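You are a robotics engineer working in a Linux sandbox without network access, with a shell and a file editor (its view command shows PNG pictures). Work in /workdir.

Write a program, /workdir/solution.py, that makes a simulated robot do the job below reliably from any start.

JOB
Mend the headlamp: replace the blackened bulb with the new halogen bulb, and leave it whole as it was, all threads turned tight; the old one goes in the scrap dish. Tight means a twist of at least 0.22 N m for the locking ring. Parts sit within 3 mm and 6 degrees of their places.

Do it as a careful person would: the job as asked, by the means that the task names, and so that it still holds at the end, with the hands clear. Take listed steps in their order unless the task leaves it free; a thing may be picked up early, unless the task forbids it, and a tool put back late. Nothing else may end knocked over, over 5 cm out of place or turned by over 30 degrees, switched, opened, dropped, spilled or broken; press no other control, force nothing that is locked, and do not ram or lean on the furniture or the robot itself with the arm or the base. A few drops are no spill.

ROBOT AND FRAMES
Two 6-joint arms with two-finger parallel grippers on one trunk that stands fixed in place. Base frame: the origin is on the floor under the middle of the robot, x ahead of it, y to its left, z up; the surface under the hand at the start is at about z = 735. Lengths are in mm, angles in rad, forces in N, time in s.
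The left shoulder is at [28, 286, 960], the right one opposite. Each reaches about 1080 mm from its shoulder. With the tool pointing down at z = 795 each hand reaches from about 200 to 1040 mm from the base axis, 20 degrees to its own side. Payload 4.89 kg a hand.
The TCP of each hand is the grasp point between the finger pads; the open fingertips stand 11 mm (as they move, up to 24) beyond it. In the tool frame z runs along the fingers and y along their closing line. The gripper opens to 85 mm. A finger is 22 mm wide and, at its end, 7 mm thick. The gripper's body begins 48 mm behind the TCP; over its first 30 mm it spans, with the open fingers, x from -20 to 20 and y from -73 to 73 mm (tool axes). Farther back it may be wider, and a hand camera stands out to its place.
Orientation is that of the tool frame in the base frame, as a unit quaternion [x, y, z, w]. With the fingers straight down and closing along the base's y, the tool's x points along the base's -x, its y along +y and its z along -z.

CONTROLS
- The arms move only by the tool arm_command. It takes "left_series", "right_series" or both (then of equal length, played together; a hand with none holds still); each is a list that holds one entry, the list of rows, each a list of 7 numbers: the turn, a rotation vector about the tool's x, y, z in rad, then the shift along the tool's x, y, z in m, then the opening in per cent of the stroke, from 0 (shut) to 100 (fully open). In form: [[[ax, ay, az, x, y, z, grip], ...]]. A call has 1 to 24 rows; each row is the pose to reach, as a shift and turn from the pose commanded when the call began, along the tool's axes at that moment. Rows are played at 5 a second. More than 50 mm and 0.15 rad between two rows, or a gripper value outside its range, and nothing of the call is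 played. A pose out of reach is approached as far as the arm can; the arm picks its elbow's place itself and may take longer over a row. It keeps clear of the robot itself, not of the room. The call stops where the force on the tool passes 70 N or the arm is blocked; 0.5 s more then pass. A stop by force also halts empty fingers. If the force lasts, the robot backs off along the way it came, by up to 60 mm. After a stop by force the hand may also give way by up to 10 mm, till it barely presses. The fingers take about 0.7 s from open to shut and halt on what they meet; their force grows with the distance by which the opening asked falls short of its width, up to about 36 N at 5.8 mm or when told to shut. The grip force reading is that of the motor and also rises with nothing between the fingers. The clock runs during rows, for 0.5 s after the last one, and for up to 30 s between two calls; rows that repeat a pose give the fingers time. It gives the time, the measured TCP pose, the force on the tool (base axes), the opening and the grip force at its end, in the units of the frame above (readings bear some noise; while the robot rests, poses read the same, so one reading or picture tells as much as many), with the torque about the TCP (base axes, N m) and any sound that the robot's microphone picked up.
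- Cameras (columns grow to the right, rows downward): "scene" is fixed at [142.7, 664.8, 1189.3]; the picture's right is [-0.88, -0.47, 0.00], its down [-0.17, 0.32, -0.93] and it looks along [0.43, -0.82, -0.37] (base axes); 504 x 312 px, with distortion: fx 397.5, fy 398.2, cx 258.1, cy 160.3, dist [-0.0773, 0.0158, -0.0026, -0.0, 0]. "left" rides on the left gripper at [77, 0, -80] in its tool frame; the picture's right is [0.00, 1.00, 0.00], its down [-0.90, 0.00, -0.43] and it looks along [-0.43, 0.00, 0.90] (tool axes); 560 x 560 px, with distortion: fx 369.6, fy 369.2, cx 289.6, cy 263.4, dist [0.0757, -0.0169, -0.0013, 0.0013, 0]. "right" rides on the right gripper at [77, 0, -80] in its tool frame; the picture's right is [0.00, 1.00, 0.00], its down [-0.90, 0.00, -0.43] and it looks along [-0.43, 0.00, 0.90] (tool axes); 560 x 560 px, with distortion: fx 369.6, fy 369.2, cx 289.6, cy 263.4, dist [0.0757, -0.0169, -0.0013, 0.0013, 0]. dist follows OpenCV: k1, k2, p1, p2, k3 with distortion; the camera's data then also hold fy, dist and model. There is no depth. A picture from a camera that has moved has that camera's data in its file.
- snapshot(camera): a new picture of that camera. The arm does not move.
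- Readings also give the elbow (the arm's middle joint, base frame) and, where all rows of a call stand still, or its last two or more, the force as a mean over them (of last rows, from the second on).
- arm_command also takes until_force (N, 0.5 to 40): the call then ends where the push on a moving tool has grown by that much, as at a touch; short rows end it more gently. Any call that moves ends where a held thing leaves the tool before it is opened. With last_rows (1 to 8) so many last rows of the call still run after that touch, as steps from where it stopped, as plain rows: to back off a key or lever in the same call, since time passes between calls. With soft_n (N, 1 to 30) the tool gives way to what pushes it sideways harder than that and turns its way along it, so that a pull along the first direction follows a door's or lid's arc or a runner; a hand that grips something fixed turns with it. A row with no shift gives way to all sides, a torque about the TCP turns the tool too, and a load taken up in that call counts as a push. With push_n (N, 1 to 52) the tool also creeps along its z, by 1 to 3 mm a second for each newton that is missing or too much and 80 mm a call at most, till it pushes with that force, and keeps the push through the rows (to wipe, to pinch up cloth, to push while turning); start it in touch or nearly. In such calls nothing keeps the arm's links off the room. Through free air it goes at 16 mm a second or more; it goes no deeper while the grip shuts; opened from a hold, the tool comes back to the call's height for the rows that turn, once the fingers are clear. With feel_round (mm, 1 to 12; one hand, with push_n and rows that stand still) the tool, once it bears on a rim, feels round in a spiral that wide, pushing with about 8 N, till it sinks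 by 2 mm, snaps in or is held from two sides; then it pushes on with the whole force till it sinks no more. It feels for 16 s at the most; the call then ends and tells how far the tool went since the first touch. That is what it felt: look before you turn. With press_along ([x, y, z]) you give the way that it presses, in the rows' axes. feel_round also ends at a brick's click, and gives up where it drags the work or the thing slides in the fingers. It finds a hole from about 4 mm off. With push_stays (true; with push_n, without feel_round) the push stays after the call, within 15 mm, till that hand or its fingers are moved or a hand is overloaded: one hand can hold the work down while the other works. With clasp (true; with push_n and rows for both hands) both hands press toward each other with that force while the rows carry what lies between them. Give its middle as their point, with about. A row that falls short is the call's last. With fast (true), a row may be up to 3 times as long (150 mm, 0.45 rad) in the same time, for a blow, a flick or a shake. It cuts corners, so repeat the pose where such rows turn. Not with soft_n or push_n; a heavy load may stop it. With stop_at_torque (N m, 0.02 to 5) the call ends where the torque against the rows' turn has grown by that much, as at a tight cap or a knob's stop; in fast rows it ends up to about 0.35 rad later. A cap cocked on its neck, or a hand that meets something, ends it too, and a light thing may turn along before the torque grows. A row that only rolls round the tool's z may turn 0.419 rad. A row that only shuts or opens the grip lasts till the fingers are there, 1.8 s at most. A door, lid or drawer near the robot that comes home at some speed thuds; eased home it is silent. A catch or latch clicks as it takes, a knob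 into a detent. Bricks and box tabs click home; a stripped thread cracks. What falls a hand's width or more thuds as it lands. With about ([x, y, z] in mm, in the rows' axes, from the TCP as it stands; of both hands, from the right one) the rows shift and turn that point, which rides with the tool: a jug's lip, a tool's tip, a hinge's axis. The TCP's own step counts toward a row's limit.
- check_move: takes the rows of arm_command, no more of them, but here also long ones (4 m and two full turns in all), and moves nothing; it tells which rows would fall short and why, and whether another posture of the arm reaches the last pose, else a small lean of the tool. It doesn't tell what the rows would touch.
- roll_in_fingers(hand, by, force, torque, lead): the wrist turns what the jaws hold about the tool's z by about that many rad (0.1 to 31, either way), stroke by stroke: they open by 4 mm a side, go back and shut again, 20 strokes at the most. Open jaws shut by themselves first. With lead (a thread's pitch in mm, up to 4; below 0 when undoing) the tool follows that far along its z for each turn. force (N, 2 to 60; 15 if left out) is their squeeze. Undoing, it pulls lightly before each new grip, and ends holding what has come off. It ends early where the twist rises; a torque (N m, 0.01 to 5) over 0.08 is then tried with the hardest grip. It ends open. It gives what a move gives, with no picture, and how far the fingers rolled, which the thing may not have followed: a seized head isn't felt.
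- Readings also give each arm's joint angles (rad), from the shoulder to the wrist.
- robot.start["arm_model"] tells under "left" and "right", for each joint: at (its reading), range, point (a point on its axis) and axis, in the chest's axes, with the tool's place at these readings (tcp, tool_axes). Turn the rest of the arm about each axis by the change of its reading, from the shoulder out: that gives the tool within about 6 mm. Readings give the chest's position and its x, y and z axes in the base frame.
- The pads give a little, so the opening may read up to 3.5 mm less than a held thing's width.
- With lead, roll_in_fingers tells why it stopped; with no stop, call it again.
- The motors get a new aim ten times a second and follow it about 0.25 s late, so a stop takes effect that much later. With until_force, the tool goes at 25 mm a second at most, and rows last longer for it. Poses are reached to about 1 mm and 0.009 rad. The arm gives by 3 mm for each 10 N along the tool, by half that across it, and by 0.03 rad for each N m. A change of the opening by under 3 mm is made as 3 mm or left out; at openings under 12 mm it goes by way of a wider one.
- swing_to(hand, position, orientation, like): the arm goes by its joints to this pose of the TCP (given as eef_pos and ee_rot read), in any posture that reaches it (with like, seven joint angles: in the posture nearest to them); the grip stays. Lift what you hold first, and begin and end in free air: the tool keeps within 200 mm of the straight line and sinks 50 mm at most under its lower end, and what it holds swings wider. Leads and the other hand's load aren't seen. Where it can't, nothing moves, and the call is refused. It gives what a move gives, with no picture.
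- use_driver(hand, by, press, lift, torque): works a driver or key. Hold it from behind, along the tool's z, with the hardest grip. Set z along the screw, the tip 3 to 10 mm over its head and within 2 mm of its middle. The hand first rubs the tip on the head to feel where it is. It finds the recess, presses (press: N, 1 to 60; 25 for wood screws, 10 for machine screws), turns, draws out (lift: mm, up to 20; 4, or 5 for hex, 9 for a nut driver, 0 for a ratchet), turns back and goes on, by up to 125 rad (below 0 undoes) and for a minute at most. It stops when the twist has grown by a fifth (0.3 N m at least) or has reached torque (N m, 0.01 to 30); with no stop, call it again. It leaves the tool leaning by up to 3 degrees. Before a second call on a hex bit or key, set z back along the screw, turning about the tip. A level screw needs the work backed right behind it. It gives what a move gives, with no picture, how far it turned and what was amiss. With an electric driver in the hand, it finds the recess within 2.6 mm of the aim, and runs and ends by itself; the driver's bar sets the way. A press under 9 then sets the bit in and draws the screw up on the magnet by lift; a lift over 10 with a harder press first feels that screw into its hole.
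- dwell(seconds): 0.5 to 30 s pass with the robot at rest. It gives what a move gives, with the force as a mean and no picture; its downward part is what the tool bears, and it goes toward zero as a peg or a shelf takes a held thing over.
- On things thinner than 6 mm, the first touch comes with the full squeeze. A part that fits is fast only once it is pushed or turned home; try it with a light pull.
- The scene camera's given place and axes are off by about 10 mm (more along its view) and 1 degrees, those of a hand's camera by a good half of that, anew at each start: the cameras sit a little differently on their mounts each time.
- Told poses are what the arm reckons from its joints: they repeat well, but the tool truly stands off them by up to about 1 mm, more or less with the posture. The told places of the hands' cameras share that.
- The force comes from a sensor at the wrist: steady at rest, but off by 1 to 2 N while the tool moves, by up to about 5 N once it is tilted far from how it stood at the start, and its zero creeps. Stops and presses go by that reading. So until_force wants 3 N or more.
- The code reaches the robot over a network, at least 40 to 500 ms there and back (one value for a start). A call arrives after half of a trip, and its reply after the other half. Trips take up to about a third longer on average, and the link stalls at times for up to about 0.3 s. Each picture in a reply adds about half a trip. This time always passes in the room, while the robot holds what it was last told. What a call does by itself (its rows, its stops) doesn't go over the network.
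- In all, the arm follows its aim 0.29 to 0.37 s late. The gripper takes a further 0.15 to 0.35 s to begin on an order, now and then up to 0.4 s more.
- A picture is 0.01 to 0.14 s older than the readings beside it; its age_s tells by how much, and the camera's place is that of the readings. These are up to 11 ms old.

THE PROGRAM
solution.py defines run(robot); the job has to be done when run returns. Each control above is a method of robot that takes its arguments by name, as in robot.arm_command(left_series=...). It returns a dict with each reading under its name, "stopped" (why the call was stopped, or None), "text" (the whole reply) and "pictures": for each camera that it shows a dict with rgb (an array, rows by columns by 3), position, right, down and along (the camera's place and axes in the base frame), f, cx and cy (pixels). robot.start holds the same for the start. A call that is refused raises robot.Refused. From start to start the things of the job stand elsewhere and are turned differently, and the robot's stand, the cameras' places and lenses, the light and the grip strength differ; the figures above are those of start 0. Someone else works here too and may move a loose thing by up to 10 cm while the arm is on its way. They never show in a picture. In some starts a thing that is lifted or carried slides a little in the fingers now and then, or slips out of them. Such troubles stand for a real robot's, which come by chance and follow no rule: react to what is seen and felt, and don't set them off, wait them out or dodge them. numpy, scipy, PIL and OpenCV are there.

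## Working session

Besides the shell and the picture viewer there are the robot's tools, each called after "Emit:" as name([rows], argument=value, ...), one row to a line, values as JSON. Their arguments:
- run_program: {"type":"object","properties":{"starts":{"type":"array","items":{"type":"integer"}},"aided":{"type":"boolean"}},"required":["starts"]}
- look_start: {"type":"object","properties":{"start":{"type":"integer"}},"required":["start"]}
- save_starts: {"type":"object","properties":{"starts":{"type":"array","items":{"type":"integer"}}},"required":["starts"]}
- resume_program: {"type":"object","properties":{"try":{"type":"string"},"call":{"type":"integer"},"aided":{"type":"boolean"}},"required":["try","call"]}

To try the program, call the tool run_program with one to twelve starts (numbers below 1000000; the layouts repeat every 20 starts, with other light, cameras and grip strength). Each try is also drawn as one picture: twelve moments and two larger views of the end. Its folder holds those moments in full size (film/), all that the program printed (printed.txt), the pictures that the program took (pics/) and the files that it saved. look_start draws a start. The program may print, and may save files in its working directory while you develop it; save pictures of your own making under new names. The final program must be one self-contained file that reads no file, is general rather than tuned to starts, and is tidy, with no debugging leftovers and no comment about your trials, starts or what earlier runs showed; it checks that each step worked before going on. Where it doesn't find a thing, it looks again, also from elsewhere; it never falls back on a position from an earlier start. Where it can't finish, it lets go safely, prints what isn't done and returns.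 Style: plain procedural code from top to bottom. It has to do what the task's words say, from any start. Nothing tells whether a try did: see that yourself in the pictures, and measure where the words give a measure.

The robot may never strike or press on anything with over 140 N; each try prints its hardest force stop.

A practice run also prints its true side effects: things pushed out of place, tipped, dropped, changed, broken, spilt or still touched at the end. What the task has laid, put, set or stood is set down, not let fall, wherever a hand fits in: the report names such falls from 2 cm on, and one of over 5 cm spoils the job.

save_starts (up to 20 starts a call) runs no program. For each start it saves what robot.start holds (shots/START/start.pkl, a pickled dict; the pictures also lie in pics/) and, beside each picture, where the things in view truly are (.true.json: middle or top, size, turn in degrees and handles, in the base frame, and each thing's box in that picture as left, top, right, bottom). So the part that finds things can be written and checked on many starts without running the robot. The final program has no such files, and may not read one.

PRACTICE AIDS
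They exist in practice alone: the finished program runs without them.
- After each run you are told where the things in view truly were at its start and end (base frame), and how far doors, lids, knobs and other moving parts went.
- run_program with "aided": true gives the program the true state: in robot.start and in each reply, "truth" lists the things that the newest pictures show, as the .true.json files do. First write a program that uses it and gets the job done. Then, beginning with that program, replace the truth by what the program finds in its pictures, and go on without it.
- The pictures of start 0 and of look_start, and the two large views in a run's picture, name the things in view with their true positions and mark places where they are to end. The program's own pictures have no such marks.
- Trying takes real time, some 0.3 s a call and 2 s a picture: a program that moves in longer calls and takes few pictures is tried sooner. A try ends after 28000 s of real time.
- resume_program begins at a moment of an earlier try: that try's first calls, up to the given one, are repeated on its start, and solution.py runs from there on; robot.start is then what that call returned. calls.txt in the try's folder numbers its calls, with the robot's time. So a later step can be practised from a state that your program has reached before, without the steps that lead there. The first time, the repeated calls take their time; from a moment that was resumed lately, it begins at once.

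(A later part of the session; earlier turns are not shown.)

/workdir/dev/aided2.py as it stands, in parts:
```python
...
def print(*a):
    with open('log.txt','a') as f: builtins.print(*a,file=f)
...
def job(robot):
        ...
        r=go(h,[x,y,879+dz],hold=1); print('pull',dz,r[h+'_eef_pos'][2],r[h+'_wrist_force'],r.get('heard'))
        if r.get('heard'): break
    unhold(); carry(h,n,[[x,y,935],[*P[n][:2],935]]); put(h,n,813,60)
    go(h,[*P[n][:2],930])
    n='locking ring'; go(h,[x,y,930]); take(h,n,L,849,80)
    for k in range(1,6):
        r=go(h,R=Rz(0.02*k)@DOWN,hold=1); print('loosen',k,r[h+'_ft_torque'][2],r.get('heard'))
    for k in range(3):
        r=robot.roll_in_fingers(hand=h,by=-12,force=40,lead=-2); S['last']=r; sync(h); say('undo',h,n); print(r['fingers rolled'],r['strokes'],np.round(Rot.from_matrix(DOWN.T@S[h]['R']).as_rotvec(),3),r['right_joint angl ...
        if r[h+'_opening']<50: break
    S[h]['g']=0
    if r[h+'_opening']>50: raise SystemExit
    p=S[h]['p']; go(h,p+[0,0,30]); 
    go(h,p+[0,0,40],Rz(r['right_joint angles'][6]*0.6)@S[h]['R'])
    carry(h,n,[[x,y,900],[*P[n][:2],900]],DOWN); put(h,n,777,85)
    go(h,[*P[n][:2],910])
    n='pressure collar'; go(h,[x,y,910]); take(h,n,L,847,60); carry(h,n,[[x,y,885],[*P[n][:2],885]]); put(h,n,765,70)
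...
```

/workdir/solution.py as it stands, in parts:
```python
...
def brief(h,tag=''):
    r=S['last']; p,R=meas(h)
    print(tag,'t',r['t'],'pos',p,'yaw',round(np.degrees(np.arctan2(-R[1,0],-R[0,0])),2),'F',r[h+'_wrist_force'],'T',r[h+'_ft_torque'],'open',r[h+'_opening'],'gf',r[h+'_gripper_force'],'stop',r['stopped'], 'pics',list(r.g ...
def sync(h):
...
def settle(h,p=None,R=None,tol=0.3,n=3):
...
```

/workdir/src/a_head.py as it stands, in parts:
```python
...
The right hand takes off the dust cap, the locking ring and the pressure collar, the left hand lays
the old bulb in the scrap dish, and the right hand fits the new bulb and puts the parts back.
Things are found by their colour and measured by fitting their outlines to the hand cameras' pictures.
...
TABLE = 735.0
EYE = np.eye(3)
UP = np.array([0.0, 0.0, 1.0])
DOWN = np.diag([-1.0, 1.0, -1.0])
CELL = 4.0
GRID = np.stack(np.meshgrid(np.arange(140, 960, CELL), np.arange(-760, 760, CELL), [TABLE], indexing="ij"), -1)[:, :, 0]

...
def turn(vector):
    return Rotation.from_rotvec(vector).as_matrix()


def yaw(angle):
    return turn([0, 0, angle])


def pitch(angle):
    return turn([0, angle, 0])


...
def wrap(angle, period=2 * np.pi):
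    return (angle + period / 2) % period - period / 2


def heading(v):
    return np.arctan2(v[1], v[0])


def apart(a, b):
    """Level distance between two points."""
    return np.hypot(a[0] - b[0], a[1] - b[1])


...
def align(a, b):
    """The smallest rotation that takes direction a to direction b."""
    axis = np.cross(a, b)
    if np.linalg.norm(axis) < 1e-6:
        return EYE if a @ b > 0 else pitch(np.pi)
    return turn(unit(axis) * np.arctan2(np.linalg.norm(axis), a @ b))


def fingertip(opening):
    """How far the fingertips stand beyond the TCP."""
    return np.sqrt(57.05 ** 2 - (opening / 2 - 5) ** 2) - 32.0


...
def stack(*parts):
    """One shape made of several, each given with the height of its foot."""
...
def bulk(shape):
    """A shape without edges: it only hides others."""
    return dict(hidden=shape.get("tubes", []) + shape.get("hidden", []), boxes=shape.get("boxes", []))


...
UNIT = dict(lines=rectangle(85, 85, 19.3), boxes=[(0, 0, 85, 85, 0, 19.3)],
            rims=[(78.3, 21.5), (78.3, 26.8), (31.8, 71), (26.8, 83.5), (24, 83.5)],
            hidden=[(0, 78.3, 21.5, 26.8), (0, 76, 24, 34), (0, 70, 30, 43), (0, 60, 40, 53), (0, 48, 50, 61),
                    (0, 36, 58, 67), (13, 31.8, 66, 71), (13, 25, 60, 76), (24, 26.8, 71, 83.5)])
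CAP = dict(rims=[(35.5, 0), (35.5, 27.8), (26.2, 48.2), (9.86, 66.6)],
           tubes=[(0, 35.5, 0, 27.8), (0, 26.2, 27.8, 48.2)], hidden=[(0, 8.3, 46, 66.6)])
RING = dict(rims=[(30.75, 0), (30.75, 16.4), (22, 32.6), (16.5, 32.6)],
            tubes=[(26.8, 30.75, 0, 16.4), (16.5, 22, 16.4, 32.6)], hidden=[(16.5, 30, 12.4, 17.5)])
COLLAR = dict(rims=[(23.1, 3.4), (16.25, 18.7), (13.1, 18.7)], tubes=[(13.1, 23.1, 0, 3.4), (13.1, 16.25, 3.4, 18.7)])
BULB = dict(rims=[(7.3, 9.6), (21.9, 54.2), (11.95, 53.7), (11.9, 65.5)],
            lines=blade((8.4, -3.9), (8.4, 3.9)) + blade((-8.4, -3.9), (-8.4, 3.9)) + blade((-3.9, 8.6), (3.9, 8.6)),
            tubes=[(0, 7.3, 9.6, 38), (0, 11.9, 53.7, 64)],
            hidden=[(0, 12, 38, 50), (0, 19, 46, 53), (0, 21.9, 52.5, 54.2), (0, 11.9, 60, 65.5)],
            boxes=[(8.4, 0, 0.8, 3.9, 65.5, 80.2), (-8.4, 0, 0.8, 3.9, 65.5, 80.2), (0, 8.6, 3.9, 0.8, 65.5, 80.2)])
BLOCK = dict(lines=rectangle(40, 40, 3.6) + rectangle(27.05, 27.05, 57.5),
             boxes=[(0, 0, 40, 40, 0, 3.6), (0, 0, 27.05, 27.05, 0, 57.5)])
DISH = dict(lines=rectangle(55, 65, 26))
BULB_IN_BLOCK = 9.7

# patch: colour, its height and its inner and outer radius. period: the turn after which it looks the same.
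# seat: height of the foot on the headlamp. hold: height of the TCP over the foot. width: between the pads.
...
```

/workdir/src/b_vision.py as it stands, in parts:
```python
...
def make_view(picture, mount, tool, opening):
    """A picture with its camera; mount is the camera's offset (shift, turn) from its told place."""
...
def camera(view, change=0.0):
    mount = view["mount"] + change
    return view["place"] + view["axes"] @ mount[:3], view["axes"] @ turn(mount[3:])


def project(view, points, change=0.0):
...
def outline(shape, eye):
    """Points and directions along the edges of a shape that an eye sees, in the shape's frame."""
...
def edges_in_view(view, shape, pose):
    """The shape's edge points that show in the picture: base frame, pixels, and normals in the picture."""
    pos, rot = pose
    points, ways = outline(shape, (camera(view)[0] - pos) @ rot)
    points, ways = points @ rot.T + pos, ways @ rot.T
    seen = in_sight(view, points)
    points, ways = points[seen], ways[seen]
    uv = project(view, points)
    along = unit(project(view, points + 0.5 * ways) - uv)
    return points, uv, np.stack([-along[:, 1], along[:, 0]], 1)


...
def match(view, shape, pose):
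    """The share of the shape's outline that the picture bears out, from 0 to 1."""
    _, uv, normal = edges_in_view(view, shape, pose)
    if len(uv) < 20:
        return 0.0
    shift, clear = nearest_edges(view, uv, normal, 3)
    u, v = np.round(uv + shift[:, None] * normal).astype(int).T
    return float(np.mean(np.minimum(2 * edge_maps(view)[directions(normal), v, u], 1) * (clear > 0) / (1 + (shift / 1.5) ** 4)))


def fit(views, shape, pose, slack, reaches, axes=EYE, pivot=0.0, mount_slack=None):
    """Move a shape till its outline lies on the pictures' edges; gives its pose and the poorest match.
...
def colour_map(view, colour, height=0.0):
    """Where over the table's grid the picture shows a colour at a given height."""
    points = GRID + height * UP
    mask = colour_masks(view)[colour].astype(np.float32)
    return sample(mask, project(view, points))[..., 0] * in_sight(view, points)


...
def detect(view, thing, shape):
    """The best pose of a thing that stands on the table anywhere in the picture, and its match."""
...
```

```bash
cd /workdir; for s in 1 2; do sed -n '/^put halogen/,$p' runs/015_start$s/log.txt | grep -vE "^carry" | cut -c1-210; echo; done; grep -h "^put halogen" runs/015_start*/log.txt | cut -c1-120; cat shots/0/pics/*left*.true.json | head -c 900
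```

```text
put halogen bulb t 271.3 tcp [563.0, 15.7, 846.1] open 23.2 | ([565.0, 16.0, 873.0], -90.0, 180) | stopped in row 5 (right hand): the force on the tool changed 
grip pressure collar t 284.9 tcp [480.9, 157.5, 765.7] open 32.4 | ([480.0, 157.0, 745.0], -90.0, 0) |  
put pressure collar t 291.9 tcp [565.6, 15.2, 847.4] open 32.4 | ([564.0, 15.0, 878.0], -90.0, 0) | stopped in row 5 (right hand): the force on the tool changed 
grip locking ring t 306.3 tcp [573.5, 156.5, 777.1] open 44.8 | ([574.0, 156.0, 751.0], 96.0, 0) |  
on locking ring t 313.4 tcp [564.4, 14.8, 854.0] open 44.8 | ([565.0, 15.0, 880.0], 96.0, 0) | stopped in row 7 (right hand): the force on the tool changed 
feel locking ring t 318.9 tcp [564.2, 14.8, 853.8] open 44.4 | ([565.0, 15.0, 880.0], 96.0, 0) | stopped in row 5 (right hand): it sank and bears again, or i 
tight locking ring t 378.5 tcp [564.8, 15.1, 850.5] open 66.4 | ([565.0, 15.0, 824.0], 15.0, 0) |  
13.998 6
tight locking ring t 405.5 tcp [565.2, 15.0, 850.3] open 66.0 | ([565.0, 15.0, 823.0], -93.0, 0) | the twist at the wrist rose to the torque asked for 
1.501 3
grip rubber dust cap t 418.4 tcp [449.3, -120.0, 813.1] open 19.6 | ([450.0, -120.0, 769.0], -90.0, 0) |  
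on rubber dust cap t 425.5 tcp [564.7, 15.0, 879.0] open 19.6 | ([565.0, 15.0, 887.0], -93.0, 0) | stopped in row 6 (right hand): the force on the tool changed 
push15 rubber dust cap t 427.7 tcp [565.2, 15.1, 878.7] open 19.6 | ([565.0, 15.0, 887.0], -93.0, 0) |  
push30 rubber dust cap t 430.0 tcp [564.5, 14.8, 877.8] open 19.6 | ([565.0, 15.0, 887.0], -93.0, 0) |  snap
   > heard: snap
end rubber dust cap t 434.0 tcp [565.6, 15.4, 916.6] open 85.2 | ([565.0, 15.0, 835.0], -93.0, 0) |  

put halogen bulb t 259.8 tcp [517.9, 14.1, 843.0] open 23.8 | ([516.0, 15.0, 873.0], -90.0, 180) | stopped in row 5 (right hand): the force on the tool changed 
grip pressure collar t 271.9 tcp [428.6, 155.9, 765.2] open 32.4 | ([430.0, 156.0, 745.0], -90.0, 0) |  
put pressure collar t 278.3 tcp [514.5, 14.6, 846.9] open 32.4 | ([517.0, 14.0, 878.0], -90.0, 0) | stopped in row 5 (right hand): the force on the tool changed 
grip locking ring t 290.9 tcp [523.9, 156.6, 777.1] open 44.6 | ([524.0, 156.0, 751.0], 90.0, 0) |  
on locking ring t 297.1 tcp [514.8, 15.0, 854.2] open 44.6 | ([515.0, 14.0, 880.0], 90.0, 0) | stopped in row 7 (right hand): the force on the tool changed 
feel locking ring t 302.5 tcp [514.8, 15.0, 854.1] open 44.6 | ([515.0, 14.0, 880.0], 90.0, 0) | stopped in row 5 (right hand): it sank and bears again, or i 
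tight locking ring t 358.2 tcp [515.4, 14.8, 850.3] open 67.0 | ([515.0, 15.0, 824.0], 8.0, 0) |  
13.998 6
tight locking ring t 384.5 tcp [515.1, 14.7, 849.9] open 66.2 | ([515.0, 15.0, 823.0], -101.0, 0) | the twist at the wrist rose to the torque asked for 
1.571 3
grip rubber dust cap t 395.9 tcp [399.8, -120.5, 812.8] open 19.4 | ([400.0, -121.0, 769.0], -90.0, 0) |  
on rubber dust cap t 402.1 tcp [514.7, 15.1, 880.1] open 19.4 | ([515.0, 15.0, 886.0], -90.0, 0) | stopped in row 6 (right hand): the force on the tool changed 
push15 rubber dust cap t 404.2 tcp [515.4, 15.1, 879.9] open 19.4 | ([515.0, 15.0, 886.0], -90.0, 0) |  
push30 rubber dust cap t 406.3 tcp [514.9, 14.9, 879.0] open 19.4 | ([515.0, 15.0, 886.0], -90.0, 0) |  snap
   > heard: snap
end rubber dust cap t 410.0 tcp [515.3, 15.0, 917.2] open 85.3 | ([515.0, 15.0, 835.0], -90.0, 0) |  

put halogen bulb t 271.3 tcp [563.0, 15.7, 846.1] open 23.2 | ([565.0, 16.0, 873.0], -90.0, 180) | stopped in row 5 (rig
put halogen bulb t 253.5 tcp [512.7, 14.7, 852.4] open 23.2 | ([516.0, 16.0, 874.0], -90.0, 179) | stopped in row 3 (rig
put halogen bulb t 247.4 tcp [415.9, -34.2, 852.4] open 23.0 | ([415.0, -33.0, 874.0], -90.0, 180) | stopped in row 3 (r
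put halogen bulb t 259.8 tcp [517.9, 14.1, 843.0] open 23.8 | ([516.0, 15.0, 873.0], -90.0, 180) | stopped in row 5 (rig
put halogen bulb t 252.1 tcp [415.0, -84.7, 845.9] open 23.1 | ([415.0, -84.0, 874.0], -90.0, 180) | stopped in row 5 (r
put halogen bulb t 256.2 tcp [514.7, -33.0, 854.8] open 23.1 | ([515.0, -32.0, 873.0], -94.0, 180) | stopped in row 3 (r
put halogen bulb t 276.9 tcp [512.4, 15.6, 853.0] open 23.2 | ([514.0, 17.0, 873.0], -90.0, 180) | stopped in row 3 (rig
put halogen bulb t 276.7 tcp [464.6, 15.3, 845.1] open 23.2 | ([466.0, 16.0, 874.0], -90.0, 180) | stopped in row 5 (rig
{"time_s": 0.0, "things": [{"name": "headlamp unit", "centre": [515.0, -85.0, 777.0], "size": [170.0, 170.0, 84.0], "yaw": -90.0, "tilt": 0, "foot_top_z": [735.0, 819.0], "box": [-15, 49, 148, 219]}, {"name": "halogen bulb", "centre": [521.0, -263.0, 785.0], "size": [45.0, 45.0, 80.0], "yaw": -105.0, "tilt": 180, "foot_top_z": [745.0, 825.0]}, {"name": "rubber dust cap", "centre": [515.0, -85.0, 835.0], "size": [71.0, 71.0, 67.0], "yaw": -90.0, "tilt": 0, "foot_top_z": [801.0, 868.0], "box": [-13, 108, 62, 194]}, {"name": "scrap dish", "top": [589.0, 203.0, 739.0], "size": [122.0, 102.0], "yaw": -88.0}, {"name": "bulb block", "centre": [520.0, -264.0, 764.0], "size": [80.0, 80.0, 58.0], "yaw": -105.0, "tilt": 0, "foot_top_z": [735.0, 793.0]}, {"name": "scrap dish", "centre": [589.0, 203.0, 748.0], "size": [130.0, 110.0, 26.0], "yaw": -88.0, "tilt": 0, "foot_top_z": [735.0, 761.0], "box":
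```

```bash
cd /workdir; cat > src/c_motion.py <<'E'

# ---------------------------------------------------------------- what is known while the job runs

state = {}      # the robot, its last reading, the sounds heard, the map of bare table
arms = {}       # per hand: commanded pose, grip, camera mount, the part held and its pose in the tool frame
places = {}     # last known pose of each thing
carrier = {}    # for a part that sits in its seat: the thing that carries it


def begin(robot):
    for memory in (state, arms, places, carrier):
        memory.clear()
    state.update(robot=robot, reading=robot.start, heard="", bare=np.zeros(GRID.shape[:2], bool), bulb_turn=None)
    for hand in ("left", "right"):
        arms[hand] = dict(aim=measured(hand), trust=1, grip=100.0, mount=np.zeros(6), calibrated=False, holds=None, held=None)
    carrier.update({name: "headlamp" for name in ("old bulb", "pressure collar", "locking ring", "dust cap")})
    carrier["new bulb"] = "bulb block"


def require(condition, trouble):
    if not condition:
        raise RuntimeError(trouble)


def measured(hand):
    reading = state["reading"]
    return np.array(reading[hand + "_eef_pos"], float), Rotation.from_quat(reading[hand + "_ee_rot"]).as_matrix()


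def opening(hand):
    return state["reading"][hand + "_opening"]


def seat_height(name, base):
    return BULB_IN_BLOCK if base == "bulb block" else THINGS[name]["seat"]


def parts_on(base):
    return [name for name in carrier if carrier[name] == base]


def full_shape(name, without=None):
    """A thing together with the parts that it carries."""
    return stack((THINGS[name]["shape"], 0), *[({**THINGS[part]["shape"], "lines": []}, seat_height(part, name))
                                               for part in parts_on(name) if part != without])


def hull(name, pose):
    """Points all round a part."""
    a = np.linspace(0, 2 * np.pi, 24, endpoint=False)
    points = [np.stack([r * np.cos(a), r * np.sin(a), z + 0 * a], 1) for r, z in THINGS[name]["profile"]]
    return np.concatenate(points) @ pose[1].T + pose[0]


def held_pose(hand, tool=None):
    (pos, rot), (offset, twist) = tool or measured(hand), arms[hand]["held"]
    return pos + rot @ offset, rot @ twist


def note_hold(hand, pose):
    pos, rot = measured(hand)
    arms[hand]["held"] = rot.T @ (pose[0] - pos), rot.T @ pose[1]


def tool_for(hand, pose):
    """The pose of the tool that brings the held part to a given pose."""
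    offset, twist = arms[hand]["held"]
    rot = pose[1] @ twist.T
    return pose[0] - rot @ offset, rot


# ---------------------------------------------------------------- moving

def take_reading(hand, reply, disturbed):
    """Keep a reply; after a stop or a press the hand's commanded pose is taken from the reading."""
    state["reading"] = reply
    state["heard"] += " " + str(reply.get("heard") or "")
    if disturbed:
        arms[hand].update(aim=measured(hand), trust=0)


def check_hold(hand):
    name = arms[hand]["holds"]
    if name and abs(opening(hand) - THINGS[name]["width"]) > 7:
        places[name] = held_pose(hand)
        arms[hand]["holds"] = None
        raise RuntimeError(f"the {name} slipped out of the fingers")


def rows_to(hand, pos, rot, step):
    start, axes = arms[hand]["aim"]
    shift, twist = axes.T @ (pos - start), Rotation.from_matrix(axes.T @ rot).as_rotvec()
    count = max(1, int(np.ceil(max(np.linalg.norm(shift) / step, np.linalg.norm(twist) / 0.14))))
    return [[*map(float, np.r_[twist, shift / 1000] * i / count), arms[hand]["grip"]] for i in range(1, count + 1)]


def move(hand, pos=None, rot=None, gap=None, step=40.0, rest=0, **options):
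    """Go straight to a pose, with the fingers gap mm apart; gives why it was stopped, or None."""
    arm = arms[hand]
    pos, rot = arm["aim"][0] if pos is None else np.array(pos, float), arm["aim"][1] if rot is None else rot
    if gap is not None:
        arm["grip"] = float(np.clip(gap / 0.85, 0, 100))
    while True:
        rows = rows_to(hand, pos, rot, step)
        last = len(rows) + rest <= 24
        rows = rows + rows[-1:] * rest if last else rows[:min(len(rows) - 1, 24)]
        reply = state["robot"].arm_command(**{hand + "_series": [rows]}, **options)
        start, axes = arm["aim"]
        arm["aim"] = start + axes @ np.array(rows[-1][3:6]) * 1000, axes @ turn(rows[-1][:3])
        take_reading(hand, reply, reply["stopped"] or "push_n" in options)
        check_hold(hand)
        if last or reply["stopped"]:
            return reply["stopped"]


def fly(hand, pos=None, rot=None, gap=None):
    """A move through free air, where the reading also corrects the record of the commanded pose."""
    arm = arms[hand]
    stopped = move(hand, pos, rot, gap, rest=1)
    (aim_pos, aim_rot), (now_pos, now_rot) = arm["aim"], measured(hand)
    short = np.linalg.norm(now_pos - aim_pos)
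    arm["trust"] = 1 if short > 2.5 else min(arm["trust"] + 1, 3)
    arm["aim"] = (aim_pos + (now_pos - aim_pos) / arm["trust"],
                  turn(Rotation.from_matrix(now_rot @ aim_rot.T).as_rotvec() / arm["trust"]) @ aim_rot)
    require(not stopped and short < 15, f"the {hand} hand did not get where it was sent")


def within_reach(hand, *poses):
    """Whether the arm can go through these poses in turn."""
    start, axes = arms[hand]["aim"]
    rows = [[*map(float, np.r_[Rotation.from_matrix(axes.T @ rot).as_rotvec(), axes.T @ (pos - start) / 1000]),
             arms[hand]["grip"]] for pos, rot in poses]
    return "fall short" not in state["robot"].check_move(**{hand + "_series": [rows]})["text"]


def clear_height(hand, rot):
    """The height of the TCP at which the hand and its load pass over all the things."""
    top = max([THINGS["bulb block"]["height"]] + [THINGS[n]["seat"] + THINGS[n]["height"] for n in parts_on("headlamp")])
    name = arms[hand]["holds"]
    hangs = -hull(name, held_pose(hand, (np.zeros(3), rot)))[:, 2].min() if name else 0
    return TABLE + top + 14 + max(hangs, 30)


def rise(hand):
    pos, rot = arms[hand]["aim"]
    if pos[2] < clear_height(hand, rot) - 2:
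        fly(hand, [pos[0], pos[1], clear_height(hand, rot)])


def unwind(hand):
    """Turn the wrist back from near the end of its range."""
    roll = state["reading"][hand + "_joint angles"][6]
    if abs(roll) > 1.9:
        fly(hand, rot=arms[hand]["aim"][1] @ yaw(-0.6 * roll))


def travel(hand, pos, rot, gap=None):
    """Go up and over the things to above a place, and no lower than that place."""
    rise(hand)
    unwind(hand)
    fly(hand, [pos[0], pos[1], max(pos[2], clear_height(hand, rot))], rot, gap)


def stand_aside(hand):
    rise(hand)
    pos = arms[hand]["aim"][0]
    travel(hand, [min(pos[0], 480), pos[1], max(pos[2], 1040)], DOWN, 85)
    travel(hand, [400, 460 if hand == "left" else -460, 1100], DOWN)


# ---------------------------------------------------------------- finding things

def look(hand):
    """Take a picture with a hand's camera, and measure in it how a held part sits in the fingers."""
    arm = arms[hand]
    view = make_view(state["robot"].snapshot(camera=hand)["pictures"][hand], arm["mount"], measured(hand), opening(hand))
    name = arm["holds"]
    if name:
        shape, pivot, axes = THINGS[name]["shape"], THINGS[name]["hold"] - 18, view["tool"][1]
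        pose, spin = held_pose(hand), 0.03 if shape is BULB else 0
        best = fit([view], shape, pose, [3, 0.4, 0.3, 0.004, 0.008, spin], [12, 5, 3, 2], axes, pivot)
        for tip in (0.0, -0.15, 0.15, -0.3, 0.3):
            middle, rot = pose[0] + pivot * pose[1][:, 2], turn(tip * axes[:, 1]) @ pose[1]
            slid = fit([view], shape, (middle - pivot * rot[:, 2], rot), [8, 0.4, 8, 0.02, 0.15, 3 * spin],
                       [36, 12, 6, 4, 3, 2], axes, pivot)
            best = slid if slid[1] > best[1] + 0.06 else best
            if best[1] > 0.62:
                break
        log("in hand", name, best[1], axes.T @ (best[0][0] + pivot * best[0][1][:, 2] - view["tool"][0]), np.degrees(axes.T @ best[0][1][:, 2])[:2])
        if best[1] > 0.4:
            note_hold(hand, best[0])
        cover = cv2.convexHull(project(view, hull(name, held_pose(hand))).astype(np.int32))
        cv2.fillConvexPoly(view["covered"], cover, 1)
        view["covered"] = cv2.dilate(view["covered"], np.ones((9, 9), np.uint8))
    keep(view, hand)
    return view


def bulb_turn(view, shape, pose):
    """Turn a bulb's pose about its axis till the three blades fit the picture."""
    blades = {**bulk(shape), "lines": BULB["lines"]}
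    tries = [fit([view], shape, (pose[0], pose[1] @ yaw(angle)), [0.2, 0.2, 0, 0, 0, 0.08], [4, 2], pose[1])[0]
             for angle in np.radians(np.arange(0, 360, 8))]
    return max(tries, key=lambda tried: match(view, blades, tried))


def track(view, name):
    """Measure a thing anew at or near its last known place; tells whether the picture shows it."""
    thing, base = THINGS[name], carrier.get(name)
    if base:
        if not track(view, base):
            return False
        height = seat_height(name, base)
        shape = stack((thing["shape"], 0), (bulk(full_shape(base, without=name)), -height))
        pose, score = fit([view], {**shape, "lines": []}, (places[base][0] + height * UP, EYE), [1, 1, 0.4, 0.005, 0.005, 0], [5, 3, 2])
        if thing["shape"] is BULB and score > SEEN:
            pose = bulb_turn(view, shape, pose)
    else:
        shape, (pos, rot) = full_shape(name), places[name]
        pose, score = fit([view], shape, ([pos[0], pos[1], TABLE], yaw(heading(rot[:, 0]))),
                          [20, 20, 0, 0, 0, 0.1 if "period" in thing else 0], [24, 8, 5, 3, 2])
        if score < SURE and "patch" in thing:
            elsewhere = detect(view, thing, shape)
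            if elsewhere[1] > score + 0.05 and apart(elsewhere[0][0], pos) < 160:
                pose, score = elsewhere
    log("track", name, score, pose[0], np.degrees(heading(pose[1][:, 0])))
    if score > SEEN:
        places[name] = pose
    return score > SEEN


def search(hand, name):
    """Look for a thing from one high place after another; what is seen must show again from above it."""
    side = 1 if hand == "left" else -1
    lookouts = [(400, 130 * side), (400, -130 * side), (400, 380 * side), (520, 0), (300, 0), (520, 300 * side)]
    if name in places:
        lookouts.sort(key=lambda spot: apart(spot, places[name][0] - [100, 0, 0]))
    for x, y in lookouts:
        travel(hand, [x, y, 1150], DOWN)
        view = look(hand)
        state["bare"] |= colour_map(view, "bare") > 0.5
        pose, score = detect(view, THINGS[name], full_shape(name))
        log("search", name, score, pose and pose[0])
        if score > SEEN and pose[0][0] < 820:
            travel(hand, [np.clip(pose[0][0] - 30, 300, 700), pose[0][1], 1050], DOWN)
            places[name] = pose
            if track(look(hand), name) and apart(places[name][0], pose[0]) < 25:
                return
            del places[name]
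    raise RuntimeError(f"the {name} is nowhere to be seen")


def calibrate(hand):
    """Find how a hand's camera really sits, from views of the headlamp with the wrist turned."""
    if "headlamp" not in places:
        search(hand, "headlamp")
    shape, views, score = full_shape("headlamp"), [], 0.0
    pose = places["headlamp"]
    for dx, dy, z, angle in ((-40, 0, 300, 0), (0, 70, 240, 0), (0, 0, 190, 1.6), (0, 0, 180, 0), (0, 0, 190, -1.6)):
        travel(hand, pose[0] + [dx, dy, z], yaw(angle) @ DOWN, 85)
        views.append({**look(hand), "mount": views[-1]["mount"] if views else arms[hand]["mount"]})
        pose, score = fit(views, shape, pose, [10, 10, 0, 0, 0, 0.05], [30, 14, 8, 5], mount_slack=MOUNT_SLACK)
        if score < 0.45:
            break
    pose, score = fit(views, shape, pose, [10, 10, 0, 0, 0, 0.05], [4, 3, 2, 2], mount_slack=MOUNT_SLACK)
    log("calibrate", hand, score, pose[0], np.degrees(heading(pose[1][:, 0])), views[0]["mount"] * [1, 1, 1, 1e3, 1e3, 1e3])
    if score < SEEN:
        del places["headlamp"]
        raise RuntimeError(f"the {hand} camera's pictures of the headlamp do not agree")
    places["headlamp"] = pose
    arms[hand].update(mount=views[0]["mount"], calibrated=True)

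E
cat > src/d_job.py <<'E'

# ---------------------------------------------------------------- picking up and setting down

def neighbours(name):
    """Middle and radius of all the other things that stand on the table."""
    busy = [name, *carrier, *[arm["holds"] for arm in arms.values()]]
    return [(places[other][0], THINGS[other]["radius"]) for other in places if other not in busy]


def grip_pose(name):
    """Where the tool takes an upright part, turned so that the fingers keep off its neighbours."""
    pos, thing = places[name][0], THINGS[name]

    def merit(angle):
        tips = [pos + yaw(angle) @ [0, side * (thing["width"] / 2 + 25), 0] for side in (-1, 1)]
        return min([25] + [apart(tip, middle) - radius for tip in tips for middle, radius in neighbours(name)]) - 4 * abs(angle)

    angle = 0.0 if name in carrier else max(np.radians(np.arange(-90, 91, 15)), key=merit)
    return pos + thing["hold"] * UP, yaw(angle) @ DOWN


def find_part(hand, name):
    """Hover over a part till it is seen right under the open fingers."""
    for _ in range(5):
        base = carrier.get(name)
        if (base or name) not in places:
            search(hand, base or name)
        if base:
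            places[name] = places[base][0] + seat_height(name, base) * UP, EYE
        pos, rot = grip_pose(name)
        travel(hand, pos + 55 * UP, rot, 85)
        if track(look(hand), name):
            if apart(places[name][0], pos) < 12:
                return
        else:
            search(hand, base or name)
    raise RuntimeError(f"the {name} is not where it should be")


def grasp(hand, name):
    """Find a part and shut the fingers on it."""
    thing = THINGS[name]
    find_part(hand, name)
    pos, rot = grip_pose(name)
    fly(hand, pos + 48 * UP, rot)
    require(track(look(hand), name) and apart(places[name][0], pos) < 8, f"the {name} has moved")
    pos = grip_pose(name)[0]
    fly(hand, pos + 28 * UP, gap=thing["width"] + 22)
    move(hand, pos, step=6, until_force=5)
    require(measured(hand)[0][2] < pos[2] + 2, f"the fingers met something on the way to the {name}")
    tcp, axes = measured(hand)
    move(hand, gap=0, rest=2)
    log("grasp", name, opening(hand), tcp - pos, state["reading"][hand + "_wrist_force"])
    require(abs(opening(hand) - thing["width"]) < 3.5, f"the fingers missed the {name}")
    foot, twist = places[name]
    arms[hand].update(holds=name, held=(axes.T @ (foot - tcp) * [1, 0, 1], axes.T @ twist))


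def release(hand):
    name = arms[hand]["holds"]
    places[name] = held_pose(hand)
    arms[hand]["holds"] = None
    move(hand, gap=THINGS[name]["width"] + 20, rest=2)


def upright(hand, foot, angle=None):
    """The tool pose that stands the held part at a place, turned to an angle if that matters."""
    rot = DOWN @ arms[hand]["held"][1]
    rot = align(rot[:, 2], UP) @ rot if angle is None else yaw(angle)
    return tool_for(hand, (np.array(foot, float), rot))


def touch_down(hand, pos, rot, force=4.0):
    """Lower the hand till its load bears on something; gives how far above pos that was."""
    if not move(hand, pos + 10 * UP, rot, step=6, until_force=force + 1):
        move(hand, pos - 6 * UP, step=2.5, until_force=force)
    log("touch", arms[hand]["holds"], measured(hand)[0] - pos, state["reading"][hand + "_wrist_force"], state["reading"]["stopped"])
    return measured(hand)[0][2] - pos[2]


def free_spot(name):
    """A place near the headlamp where the table is bare, with room for a part and the fingers."""
    room = cv2.distanceTransform(cv2.medianBlur(state["bare"].astype(np.uint8), 3), cv2.DIST_L2, 5) * CELL
    for middle, radius in neighbours(name):
        room = np.minimum(room, np.linalg.norm((GRID - middle)[..., :2], axis=2) - radius)
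    cost = np.linalg.norm(GRID - places["headlamp"][0], axis=2) + 8 * np.maximum(65 - room, 0) + 3 * np.maximum(310 - GRID[..., 0], 0)
    best = np.unravel_index(cost.argmin(), cost.shape)
    require(room[best] > THINGS[name]["radius"] + 5, f"there is no room on the table for the {name}")
    return GRID[best]


def park(hand):
    """Stand the held part on a free part of the table."""
    name = arms[hand]["holds"]
    spot = free_spot(name)
    travel(hand, *upright(hand, spot))
    look(hand)
    if abs(touch_down(hand, *upright(hand, spot))) > 4:
        state["bare"] &= np.linalg.norm(GRID - spot, axis=2) > 30
        raise RuntimeError(f"the place chosen for the {name} is not free")
    release(hand)
    rise(hand)
    require(track(look(hand), name), f"the {name} does not stand where it was put")


# ---------------------------------------------------------------- taking the headlamp apart

def hold_board():
    """Press a corner of the headlamp's board down with the left hand's shut fingers."""
    pos, rot = places["headlamp"]
    angle = 0.75 * np.pi + wrap(heading(rot[:, 0]), np.pi / 2)
    out, tool = yaw(angle)[:, 0], yaw(angle - np.pi) @ pitch(-0.49) @ DOWN
    corner = pos + 105 * out + 20 * UP - tool @ [11, 0, fingertip(0)]
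    travel("left", corner + 60 * out, tool, 0)
    fly("left", corner + 25 * UP)
    require(abs(touch_down("left", corner, tool, 5)) < 5, "the left hand did not find the headlamp's board")
    move("left", rest=6, push_n=28, push_stays=True, press_along=[float(v) for v in tool.T @ -UP])


def pull_off_cap():
    pos = arms["right"]["aim"][0]
    try:
        hold_board()
        stopped = move("right", pos + 30 * UP, step=2.5)
        log("pulled", stopped, state["heard"], state["reading"]["right_wrist_force"], measured("right")[0] - pos)
        require(not stopped and measured("right")[0][2] > pos[2] + 24, "the dust cap does not come off")
    finally:
        arms["left"].update(aim=measured("left"), trust=0)
        move("left", arms["left"]["aim"][0] + [-15, 15, 60])
        stand_aside("left")


def roll(**options):
    """Turn the locking ring between the right hand's fingers; gives why that ended."""
    arm = arms["right"]
    arm["holds"] = None
    reply = state["robot"].roll_in_fingers(hand="right", **options)
    take_reading("right", reply, True)
    arm["grip"] = 0.0 if opening("right") < THINGS["locking ring"]["width"] + 4 else opening("right") / 0.85
    log("roll", reply["stopped"], reply.get("fingers rolled"), measured("right")[0], opening("right"), reply["right_ft_torque"], reply.get("heard"))
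    return reply["stopped"] or ""


def unscrew_ring():
    for _ in range(5):
        if "come off" in roll(by=-14, force=40, lead=-2, torque=0.8):
            arms["right"].update(holds="locking ring", held=(np.array([0, 0, THINGS["locking ring"]["hold"]]), DOWN))
            return
    raise RuntimeError("the locking ring does not come off its thread")


def take_off(name):
    """Take the cap, the ring or the collar off the headlamp and stand it on the table."""
    if not arms["right"]["holds"]:
        if name not in carrier:
            return find_part("right", name)
        grasp("right", name)
        if name == "dust cap":
            pull_off_cap()
        if name == "locking ring":
            unscrew_ring()
    carrier.pop(name, None)
    park("right")


def lay_in_dish(hand):
    """Lean the held bulb over, set its tip on the dish's floor and let it settle."""
    for _ in range(3):
        if "scrap dish" not in places:
            search(hand, "scrap dish")
        dish = places["scrap dish"][0]
        travel(hand, dish + [-50, 0, 200], DOWN)
        if not track(look(hand), "scrap dish"):
            search(hand, "scrap dish")
        if apart(places["scrap dish"][0], dish) < 20:
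            break
    dish = places["scrap dish"][0]
    for angle in np.radians([115, 100, 85, 70, 130]):
        tool = yaw(angle) @ pitch(0.9) @ DOWN
        tip = dish + 4 * UP - 30 * yaw(angle)[:, 0]
        pos = tip - tool @ arms[hand]["held"][0]
        if within_reach(hand, (arms[hand]["aim"][0], yaw(angle) @ DOWN), (pos + 90 * UP, tool), (pos - 8 * UP, tool)):
            break
    else:
        raise RuntimeError("the scrap dish is out of reach")
    fly(hand, rot=yaw(angle) @ DOWN)
    fly(hand, pos + 70 * UP, tool)
    track(look(hand), "scrap dish")
    require(apart(places["scrap dish"][0], dish) < 12, "the scrap dish has moved")
    pos = pos + (TABLE + 4 - hull("old bulb", held_pose(hand, (pos, tool)))[:, 2].min()) * UP
    require(abs(touch_down(hand, pos, tool, 3)) < 7, "the old bulb did not reach the dish's floor")
    release(hand)
    fly(hand, arms[hand]["aim"][0] + 100 * UP)
    fly(hand, [dish[0] - 30, dish[1], TABLE + 220], yaw(angle) @ DOWN, 85)
    fly(hand, rot=DOWN)


def scrap_old_bulb():
    if not arms["left"]["calibrated"]:
        stand_aside("right")
        calibrate("left")
    if not arms["left"]["holds"]:
        grasp("left", "old bulb")
        state["bulb_turn"] = heading(places["old bulb"][1][:, 0]) - heading(places["headlamp"][1][:, 0])
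        del carrier["old bulb"]
    lay_in_dish("left")
    look("left")
    stand_aside("left")


# ---------------------------------------------------------------- putting it together

def seat(name, proud=0.0):
    """Lower the held part onto its seat on the headlamp, where it comes to rest proud mm above home."""
    def target():
        pos, rot = places["headlamp"]
        angle = heading(rot[:, 0]) + state["bulb_turn"] if name == "new bulb" else None
        return upright("right", pos + (THINGS[name]["seat"] + proud) * UP, angle)

    for _ in range(4):
        pos, rot = target()
        travel("right", pos, rot)
        if not track(look("right"), "headlamp"):
            search("right", "headlamp")
        if apart(target()[0], pos) < 5:
            break
    pos, rot = target()
    require(not move("right", pos + 22 * UP, rot, step=6, rest=1, until_force=5), f"the {name} met something over its seat")
    track(look("right"), "headlamp")
    require(apart(target()[0], pos) < 4, "the headlamp has moved")
    pos, rot = target()
    gap = touch_down("right", pos, rot)
    if gap > 1.5:
        move("right", rest=3, push_n=8, feel_round=3, press_along=[float(v) for v in rot.T @ -UP])
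        gap = measured("right")[0][2] - pos[2]
        log("felt", name, measured("right")[0] - pos, state["reading"]["stopped"], opening("right"))
    require(gap < 2.2, f"the {name} does not go down into its seat")


def tighten_ring():
    """Screw the ring down, then take it afresh and make sure that it resists a firm twist."""
    for _ in range(4):
        if roll(by=17, force=30, lead=2, torque=0.38):
            break
    move("right", gap=68, rest=1)
    grasp("right", "locking ring")
    before = state["reading"]["right_ft_torque"][2]
    for _ in range(12):
        move("right", rot=yaw(-0.012) @ arms["right"]["aim"][1], rest=1)
        twist = abs(state["reading"]["right_ft_torque"][2] - before)
        log("twist", twist, before)
        if twist > 0.3:
            break
    release("right")
    require(twist > 0.3, "the locking ring is not tight")


def press_cap_home():
    along = [float(v) for v in arms["right"]["aim"][1].T @ -UP]
    for force in (18, 30, 42, 52):
        if "snap" in state["heard"]:
            break
        move("right", rest=6, push_n=force, press_along=along)
        log("press", force, measured("right")[0], state["reading"].get("heard"))
    require("snap" in state["heard"], "the dust cap did not snap on")


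def put_on(name):
    """Fetch a part, seat it on the headlamp, make it fast and see that it sits right."""
    if carrier.get(name) != "headlamp":
        if not arms["right"]["holds"]:
            grasp("right", name)
            carrier.pop(name, None)
        state["heard"] = ""
        seat(name, proud=5.0 if name == "locking ring" else 0.0)
        if name == "dust cap":
            press_cap_home()
        carrier[name] = "headlamp"
    if name == "locking ring":
        tighten_ring()
    else:
        release("right")
    find_part("right", name)


# ---------------------------------------------------------------- the job

def survey():
    stand_aside("left")
    calibrate("right")
    stand_aside("right")
    search("left", "scrap dish")
    stand_aside("left")
    search("right", "bulb block")


def regain_composure():
    """After a trouble: open the hands that hold nothing and bring both into free air."""
    for hand in arms:
        if not arms[hand]["holds"]:
            move(hand, gap=min(85, opening(hand) + 25), rest=2)
        rise(hand)


def run(robot):
    begin(robot)
    steps = [("find the things", survey, []),
             ("take off the dust cap", take_off, ["dust cap"]),
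             ("unscrew the locking ring", take_off, ["locking ring"]),
             ("take off the pressure collar", take_off, ["pressure collar"]),
             ("put the old bulb in the scrap dish", scrap_old_bulb, []),
             ("fit the new bulb", put_on, ["new bulb"]),
             ("fit the pressure collar", put_on, ["pressure collar"]),
             ("screw the locking ring tight", put_on, ["locking ring"]),
             ("press on the dust cap", put_on, ["dust cap"])]
    for number, (title, step, arguments) in enumerate(steps):
        log("=====", title)
        for _ in range(3):
            try:
                step(*arguments)
                break
            except (RuntimeError, robot.Refused) as trouble:
                print(f"Trying to {title}: {trouble}.")
                log("TROUBLE", title, trouble)
                regain_composure()
        else:
            print("Not done: " + "; ".join(title for title, _, _ in steps[number:]) + ".")
            return
    stand_aside("right")
    print("The headlamp is mended.")
E
cat > src/dbg.py <<'E'

import pickle
def log(*a):
    with open("log.txt", "a") as f:
        print(state["reading"]["t"], *[np.round(x, 2) if isinstance(x, (float, np.ndarray)) else x for x in a], file=f)
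def keep(view, hand):
    state["n"] = state.get("n", 0) + 1
    name = f"v{state['n']:03d}"
    d = {k: view[k] for k in ("place", "axes", "mount", "tool", "opening", "lens", "dist")}
    d.update(hand=hand, raw=state.pop("raw", None), holds=arms[hand]["holds"], held=arms[hand]["held"], places=dict(places), carrier=dict(carrier), t=state["reading"]["t"])
    d["jpg"] = cv2.imencode(".png", (view["rgb"] * 255 + 0.5).astype(np.uint8))[1]
    pickle.dump(d, open(name + ".pkl", "wb"))
    log(name, hand, measured(hand)[0])
E
python3 - <<'E'
s=open('/workdir/src/a_head.py').read()
i=s.index('# patch:')
s=s[:i]+'''# patch: its colour, the height of that and its inner and outer radius. period: the turn after which it looks the same.
# seat: height of the foot on the headlamp. hold: height of the TCP over the foot. width: between the pads.
# profile: the corners (radius, z) of a part's outer form.
A_BULB = dict(shape=BULB, radius=45, height=80.2, seat=28, hold=82, width=23.4,
              profile=[(1, 0), (7.3, 7), (22.5, 52), (22.5, 55), (11.9, 65.5), (9.5, 80.2)])
THINGS = {
    "headlamp": dict(shape=UNIT, patch=("wood", 20, 80, 105), period=np.pi / 2, radius=115, height=84),
    "bulb block": dict(shape=BLOCK, patch=("wood", 25, 0, 42), period=np.pi / 2, radius=57, height=90),
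    "scrap dish": dict(shape=DISH, patch=("red", 15, 25, 62), period=np.pi, radius=85, height=26),
    "dust cap": dict(shape=CAP, patch=("black", 25, 0, 34), radius=35.5, height=66.6, seat=66, hold=78, width=19.5,
                     profile=[(35.5, 0), (35.5, 27.8), (26.2, 48.2), (9.9, 66.6)]),
    "locking ring": dict(shape=RING, patch=("blue", 16, 15, 31), radius=31, height=32.6, seat=72, hold=42, width=44.8,
                         profile=[(30.75, 0), (30.75, 16.4), (22.4, 32.6)]),
    "pressure collar": dict(shape=COLLAR, patch=("brass", 6, 10, 23), radius=23, height=18.7, seat=82, hold=30, width=32.3,
                            profile=[(23.1, 0), (23.1, 3.4), (16.25, 18.7)]),
    "old bulb": A_BULB,
    "new bulb": A_BULB,
}

'''
s=s.replace('CELL = 4.0\n','SEEN, SURE = 0.57, 0.7\nMOUNT_SLACK = [6, 6, 8, 0.012, 0.012, 0.012]\nCELL = 4.0\n')
open('/workdir/src/a_head.py','w').write(s)
s=open('/workdir/src/b_vision.py').read()
s=s.replace('''    _, uv, normal = edges_in_view(view, shape, pose)
    if len(uv) < 20:
        return 0.0
''','''    _, uv, normal = edges_in_view(view, shape, pose)
    if len(uv) < max(20, 0.25 * len(outline(shape, (camera(view)[0] - pose[0]) @ pose[1])[0])):
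        return 0.0
''')
s=s.replace("    pos, rot = pose\n    for reach in reaches:","    pos, rot = np.array(pose[0], float), pose[1]\n    for reach in reaches:")
open('/workdir/src/b_vision.py','w').write(s)
E
cat > build.py <<'E'
import sys,re
s=''.join(open(f'/workdir/src/{n}.py').read() for n in ('a_head','b_vision','c_motion','d_job'))
if 'final' in sys.argv:
    s='\n'.join(l for l in s.split('\n') if not re.match(r'\s*(log|keep)\(',l))
else: s+=open('/workdir/src/dbg.py').read()
open('/workdir/solution.py','w').write(s); compile(s,'solution.py','exec'); print(len(s.split('\n')),'lines')
E
python3 build.py
```

```text
989 lines
```

Emit:
run_program(starts=[11])

```text
start 11: the program ran to its end; ended at 304 s after 133 calls; force stops 0; side effects: hl worn is still touched; picture: runs/017_start11/film.png
truly, at the start (base frame, mm): headlamp unit middle [415.0, -35.0, 777.0], turned -90.0 degrees; halogen bulb middle [414.0, -226.0, 785.0], turned -110.0 degrees; rubber dust cap middle [415.0, -35.0, 835.0], turned -90.0 degrees; scrap dish top [495.0, 232.0, 739.0], turned -97.0 degrees; headlamp leaflet middle [703.0, -79.0, 868.0], turned -94.0 degrees; scrap dish middle [495.0, 232.0, 748.0], turned -97.0 degrees; bulb block middle [413.0, -226.0, 764.0], turned -110.0 degrees; teal work t-shirt middle [704.0, 396.0, 778.0], its own corners (two of the hem, then the upper outer ends) [[579.0, 395.0, 744.0], [727.0, 409.0, 742.0], [613.0, 282.0, 737.0], [622.0, 457.0, 736.0]], the middle of its top edge [841.0, 365.0, 742.0], 14% lying open
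truly, at the end (base frame, mm): headlamp unit middle [415.0, -35.0, 777.0], turned -90.0 degrees; halogen bulb middle [414.0, -226.0, 785.0], turned -110.0 degrees; pressure collar middle [553.0, 88.0, 744.0], turned -91.0 degrees; locking ring middle [528.0, -175.0, 751.0], turned 90.0 degrees; rubber dust cap middle [348.0, 132.0, 768.0], turned -90.0 degrees; blackened bulb middle [489.0, 235.0, 865.0], turned 25.0 degrees; scrap dish top [495.0, 232.0, 739.0], turned -97.0 degrees; scrap dish middle [495.0, 232.0, 748.0], turned -97.0 degrees; teal work t-shirt middle [704.0, 396.0, 778.0], its own corners (two of the hem, then the upper outer ends) [[579.0, 395.0, 744.0], [727.0, 409.0, 742.0], [613.0, 282.0, 737.0], [622.0, 457.0, 736.0]], the middle of its top edge [841.0, 365.0, 742.0], 14% lying open; headlamp leaflet middle [703.0, -79.0, 868.0], turned -94.0 degrees; bulb block middle [413.0, -226.0, 764.0], turned -110.0 degrees; stem parts board middle [635.0, 425.0, 534.0], turned -90.0 degrees; glazed ball middle [655.0, 475.0, 554.0], turned -90.0 degrees
Trying to put the old bulb in the scrap dish: the scrap dish has moved.
Trying to put the old bulb in the scrap dish: the scrap dish has moved.
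Trying to put the old bulb in the scrap dish: the scrap dish has moved.
Not done: put the old bulb in the scrap dish; fit the new bulb; fit the pressure collar; screw the locking ring tight; press on the dust cap.
```

```bash
cd /workdir; cut -c1-200 runs/017_start11/log.txt | sed 's/stopped in row/row/'
```

```text
0.0 ===== find the things
5.8 v001 right [ 399.7 -129.5 1150.3]
5.8 search headlamp 0.87 [411.86 -31.55 735.  ]
9.3 v002 right [ 382.4  -31.2 1050.7]
9.3 track headlamp 0.81 [411.78 -31.68 735.  ] 0.66
10.6 v003 right [ 372.5  -31.9 1034.9]
12.3 v004 right [413.2  38.1 975.3]
15.9 v005 right [411.2 -33.9 925. ]
19.5 v006 right [414.9 -35.5 915.1]
23.2 v007 right [414.4 -35.6 924.9]
23.2 calibrate right 0.88 [414.75 -35.31 735.  ] 0.02 [-2.66  4.67 -2.32  2.14 -2.1  -0.99]
34.0 v008 left [ 400.1  129.8 1149.8]
34.0 search scrap dish 0.98 [491.94 225.78 735.  ]
36.4 v009 left [ 461.8  226.  1049.8]
36.4 track scrap dish 0.85 [492.59 229.4  735.  ] -7.58
42.6 v010 right [ 400.  -129.9 1149.8]
42.6 search bulb block 0.88 [ 412.65 -226.63  735.  ]
45.1 v011 right [ 382.8 -227.4 1049.4]
45.1 track bulb block 0.84 [ 412.89 -226.    735.  ] -20.12
45.1 ===== take off the dust cap
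47.4 v012 right [414.4 -35.3 933.9]
47.4 track headlamp 0.9 [414.67 -35.2  735.  ] 0.03
47.4 track dust cap 0.86 [414.61 -35.2  801.14] 0.0
48.7 v013 right [414.5 -35.4 927. ]
48.7 track headlamp 0.9 [414.66 -35.41 735.  ] 0.0
48.7 track dust cap 0.85 [414.6  -35.4  801.15] 0.0
54.2 grasp dust cap 19.5 [-0.1  -0.1  -0.45] [0.9, 0.5, -0.3]
62.1 touch None [-0.11  0.77  0.01] [0.9, -0.6, 1.4] row 6 (left hand): the force on the tool changed by as much as was asked; the commanded pose now lies on the row's line, as far along as
67.5 pulled None                              pop [-0.4, 0.2, -1.7] [-0.1   0.5  29.85]
79.2 in hand dust cap 0.76 [-0.11  0.13 17.5 ] [ 0.24 -0.15]
79.2 v014 right [347.7 132.5 934.3]
86.6 touch dust cap [-0.36  0.09  0.3 ] [0.8, 0.3, 0.4] row 7 (right hand): the force on the tool changed by as much as was asked; the commanded pose now lies on the row's line, as far alon
89.7 v015 right [347.8 131.9 887. ]
89.7 track dust cap 0.87 [347.89 132.03 735.  ] -0.0
89.7 ===== unscrew the locking ring
91.8 v016 right [414.9 -34.6 904.6]
91.8 track headlamp 0.87 [414.61 -35.2  735.  ] 0.08
91.8 track locking ring 0.82 [414.67 -35.23 807.08] 0.0
93.1 v017 right [415.4 -35.4 897. ]
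93.1 track headlamp 0.86 [414.61 -35.23 735.  ] 0.06
93.1 track locking ring 0.79 [414.64 -35.25 807.09] 0.0
98.0 grasp locking ring 44.8 [ 0.06 -0.15  0.21] [0.0, -0.2, -0.1]
168.6 roll None -14.0 [414.9 -34.9 855.4] 66.9 [-0.05, 0.0, 0.0] None
189.2 roll it has come off its thread and is still held -4.89 [414.2 -35.8 862.3] 44.8 [-0.02, -0.06, -0.01] None
196.8 in hand locking ring 0.73 [ 0.25  0.15 19.96] [-0.29  0.42]
196.8 v018 right [ 528.5 -175.9  899.8]
204.0 touch locking ring [0.45 1.   0.44] [-0.4, 0.3, 0.1] row 7 (right hand): the force on the tool changed by as much as was asked; the commanded pose now lies on the row's line, as far a
207.2 v019 right [ 527.8 -176.4  887.2]
207.2 track locking ring 0.86 [ 528.2  -175.22  735.  ] 0.23
207.2 ===== take off the pressure collar
209.3 v020 right [415.5 -34.8 902.4]
209.3 track headlamp 0.85 [414.68 -35.53 735.  ] -0.01
209.3 track pressure collar 0.94 [414.92 -35.49 816.81] -0.0
210.6 v021 right [415.4 -34.9 894.9]
210.6 track headlamp 0.86 [414.63 -35.12 735.  ] 0.06
210.6 track pressure collar 0.94 [414.97 -35.1  816.84] -0.0
215.7 grasp pressure collar 32.3 [0.53 0.4  0.26] [-0.7, -1.0, 0.0]
218.8 in hand pressure collar 0.85 [ 1.08  0.21 18.25] [0.14 0.13]
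218.8 v022 right [553.2  87.4 887.8]
226.3 touch pressure collar [0.58 0.25 0.15] [-0.6, -0.2, 0.5] row 7 (right hand): the force on the tool changed by as much as was asked; the commanded pose now lies on the row's line, as f
229.6 v023 right [552.9  87.2 887.1]
229.6 track pressure collar 0.87 [552.79  87.52 735.  ] -0.57
229.6 ===== put the old bulb in the scrap dish
238.8 v024 left [ 375.2  -34.9 1035.3]
240.5 v025 left [416.8  36.  975.7]
244.0 v026 left [416.8 -34.3 925. ]
250.7 v027 left [414.9 -35.5 915.3]
254.3 v028 left [415.  -34.6 924.8]
254.3 calibrate left 0.83 [414.96 -34.78 735.  ] 0.18 [-2.37 -0.79  0.54 -3.03 16.3  -5.34]
257.9 v029 left [414.6 -34.6 899.4]
257.9 track headlamp 0.81 [415.24 -34.82 735.  ] 0.22
257.9 track old bulb 0.83 [415.54 -34.85 763.05] -1.77
259.6 v030 left [416.2 -34.9 893.3]
259.6 track headlamp 0.81 [414.88 -34.75 735.  ] 0.17
259.6 track old bulb 0.87 [415.2  -34.74 763.06] 0.15
265.1 grasp old bulb 23.0 [-0.1  -0.16 -0.36] [0.5, -0.7, 0.7]
268.6 in hand old bulb 0.75 [-0.67  0.48 17.54] [-0.27  0.14]
268.6 v031 left [441.6 229.7 933.6]
268.6 track scrap dish 0.98 [491.19 233.61 735.  ] -7.04
275.1 in hand old bulb 0.8 [-0.48  0.56 17.51] [-0.29  0.22]
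275.1 v032 left [477.2 264.6 860.1]
275.1 track scrap dish 0.96 [493.97 249.81 735.  ] -7.16
275.1 TROUBLE put the old bulb in the scrap dish the scrap dish has moved
281.7 in hand old bulb 0.72 [-0.17  0.07 17.48] [-0.23  0.25]
281.7 v033 left [443.7 249.9 934.8]
281.7 track scrap dish 0.98 [495.6  232.79 735.  ] -7.04
288.2 in hand old bulb 0.81 [-0.45  0.19 17.46] [-0.22  0.31]
288.2 v034 left [480.6 263.2 859.9]
288.2 track scrap dish 0.96 [494.28 249.46 735.  ] -7.36
288.2 TROUBLE put the old bulb in the scrap dish the scrap dish has moved
294.8 in hand old bulb 0.78 [ 0.04  0.23 17.41] [-0.23  0.3 ]
294.8 v035 left [444.7 249.5 935.1]
294.8 track scrap dish 0.92 [490.8  233.81 735.  ] -7.24
301.3 in hand old bulb 0.79 [-0.43  0.24 17.38] [-0.2   0.36]
301.3 v036 left [476.2 264.7 859.1]
301.3 track scrap dish 0.95 [494.21 249.74 735.  ] -7.2
301.3 TROUBLE put the old bulb in the scrap dish the scrap dish has moved
```

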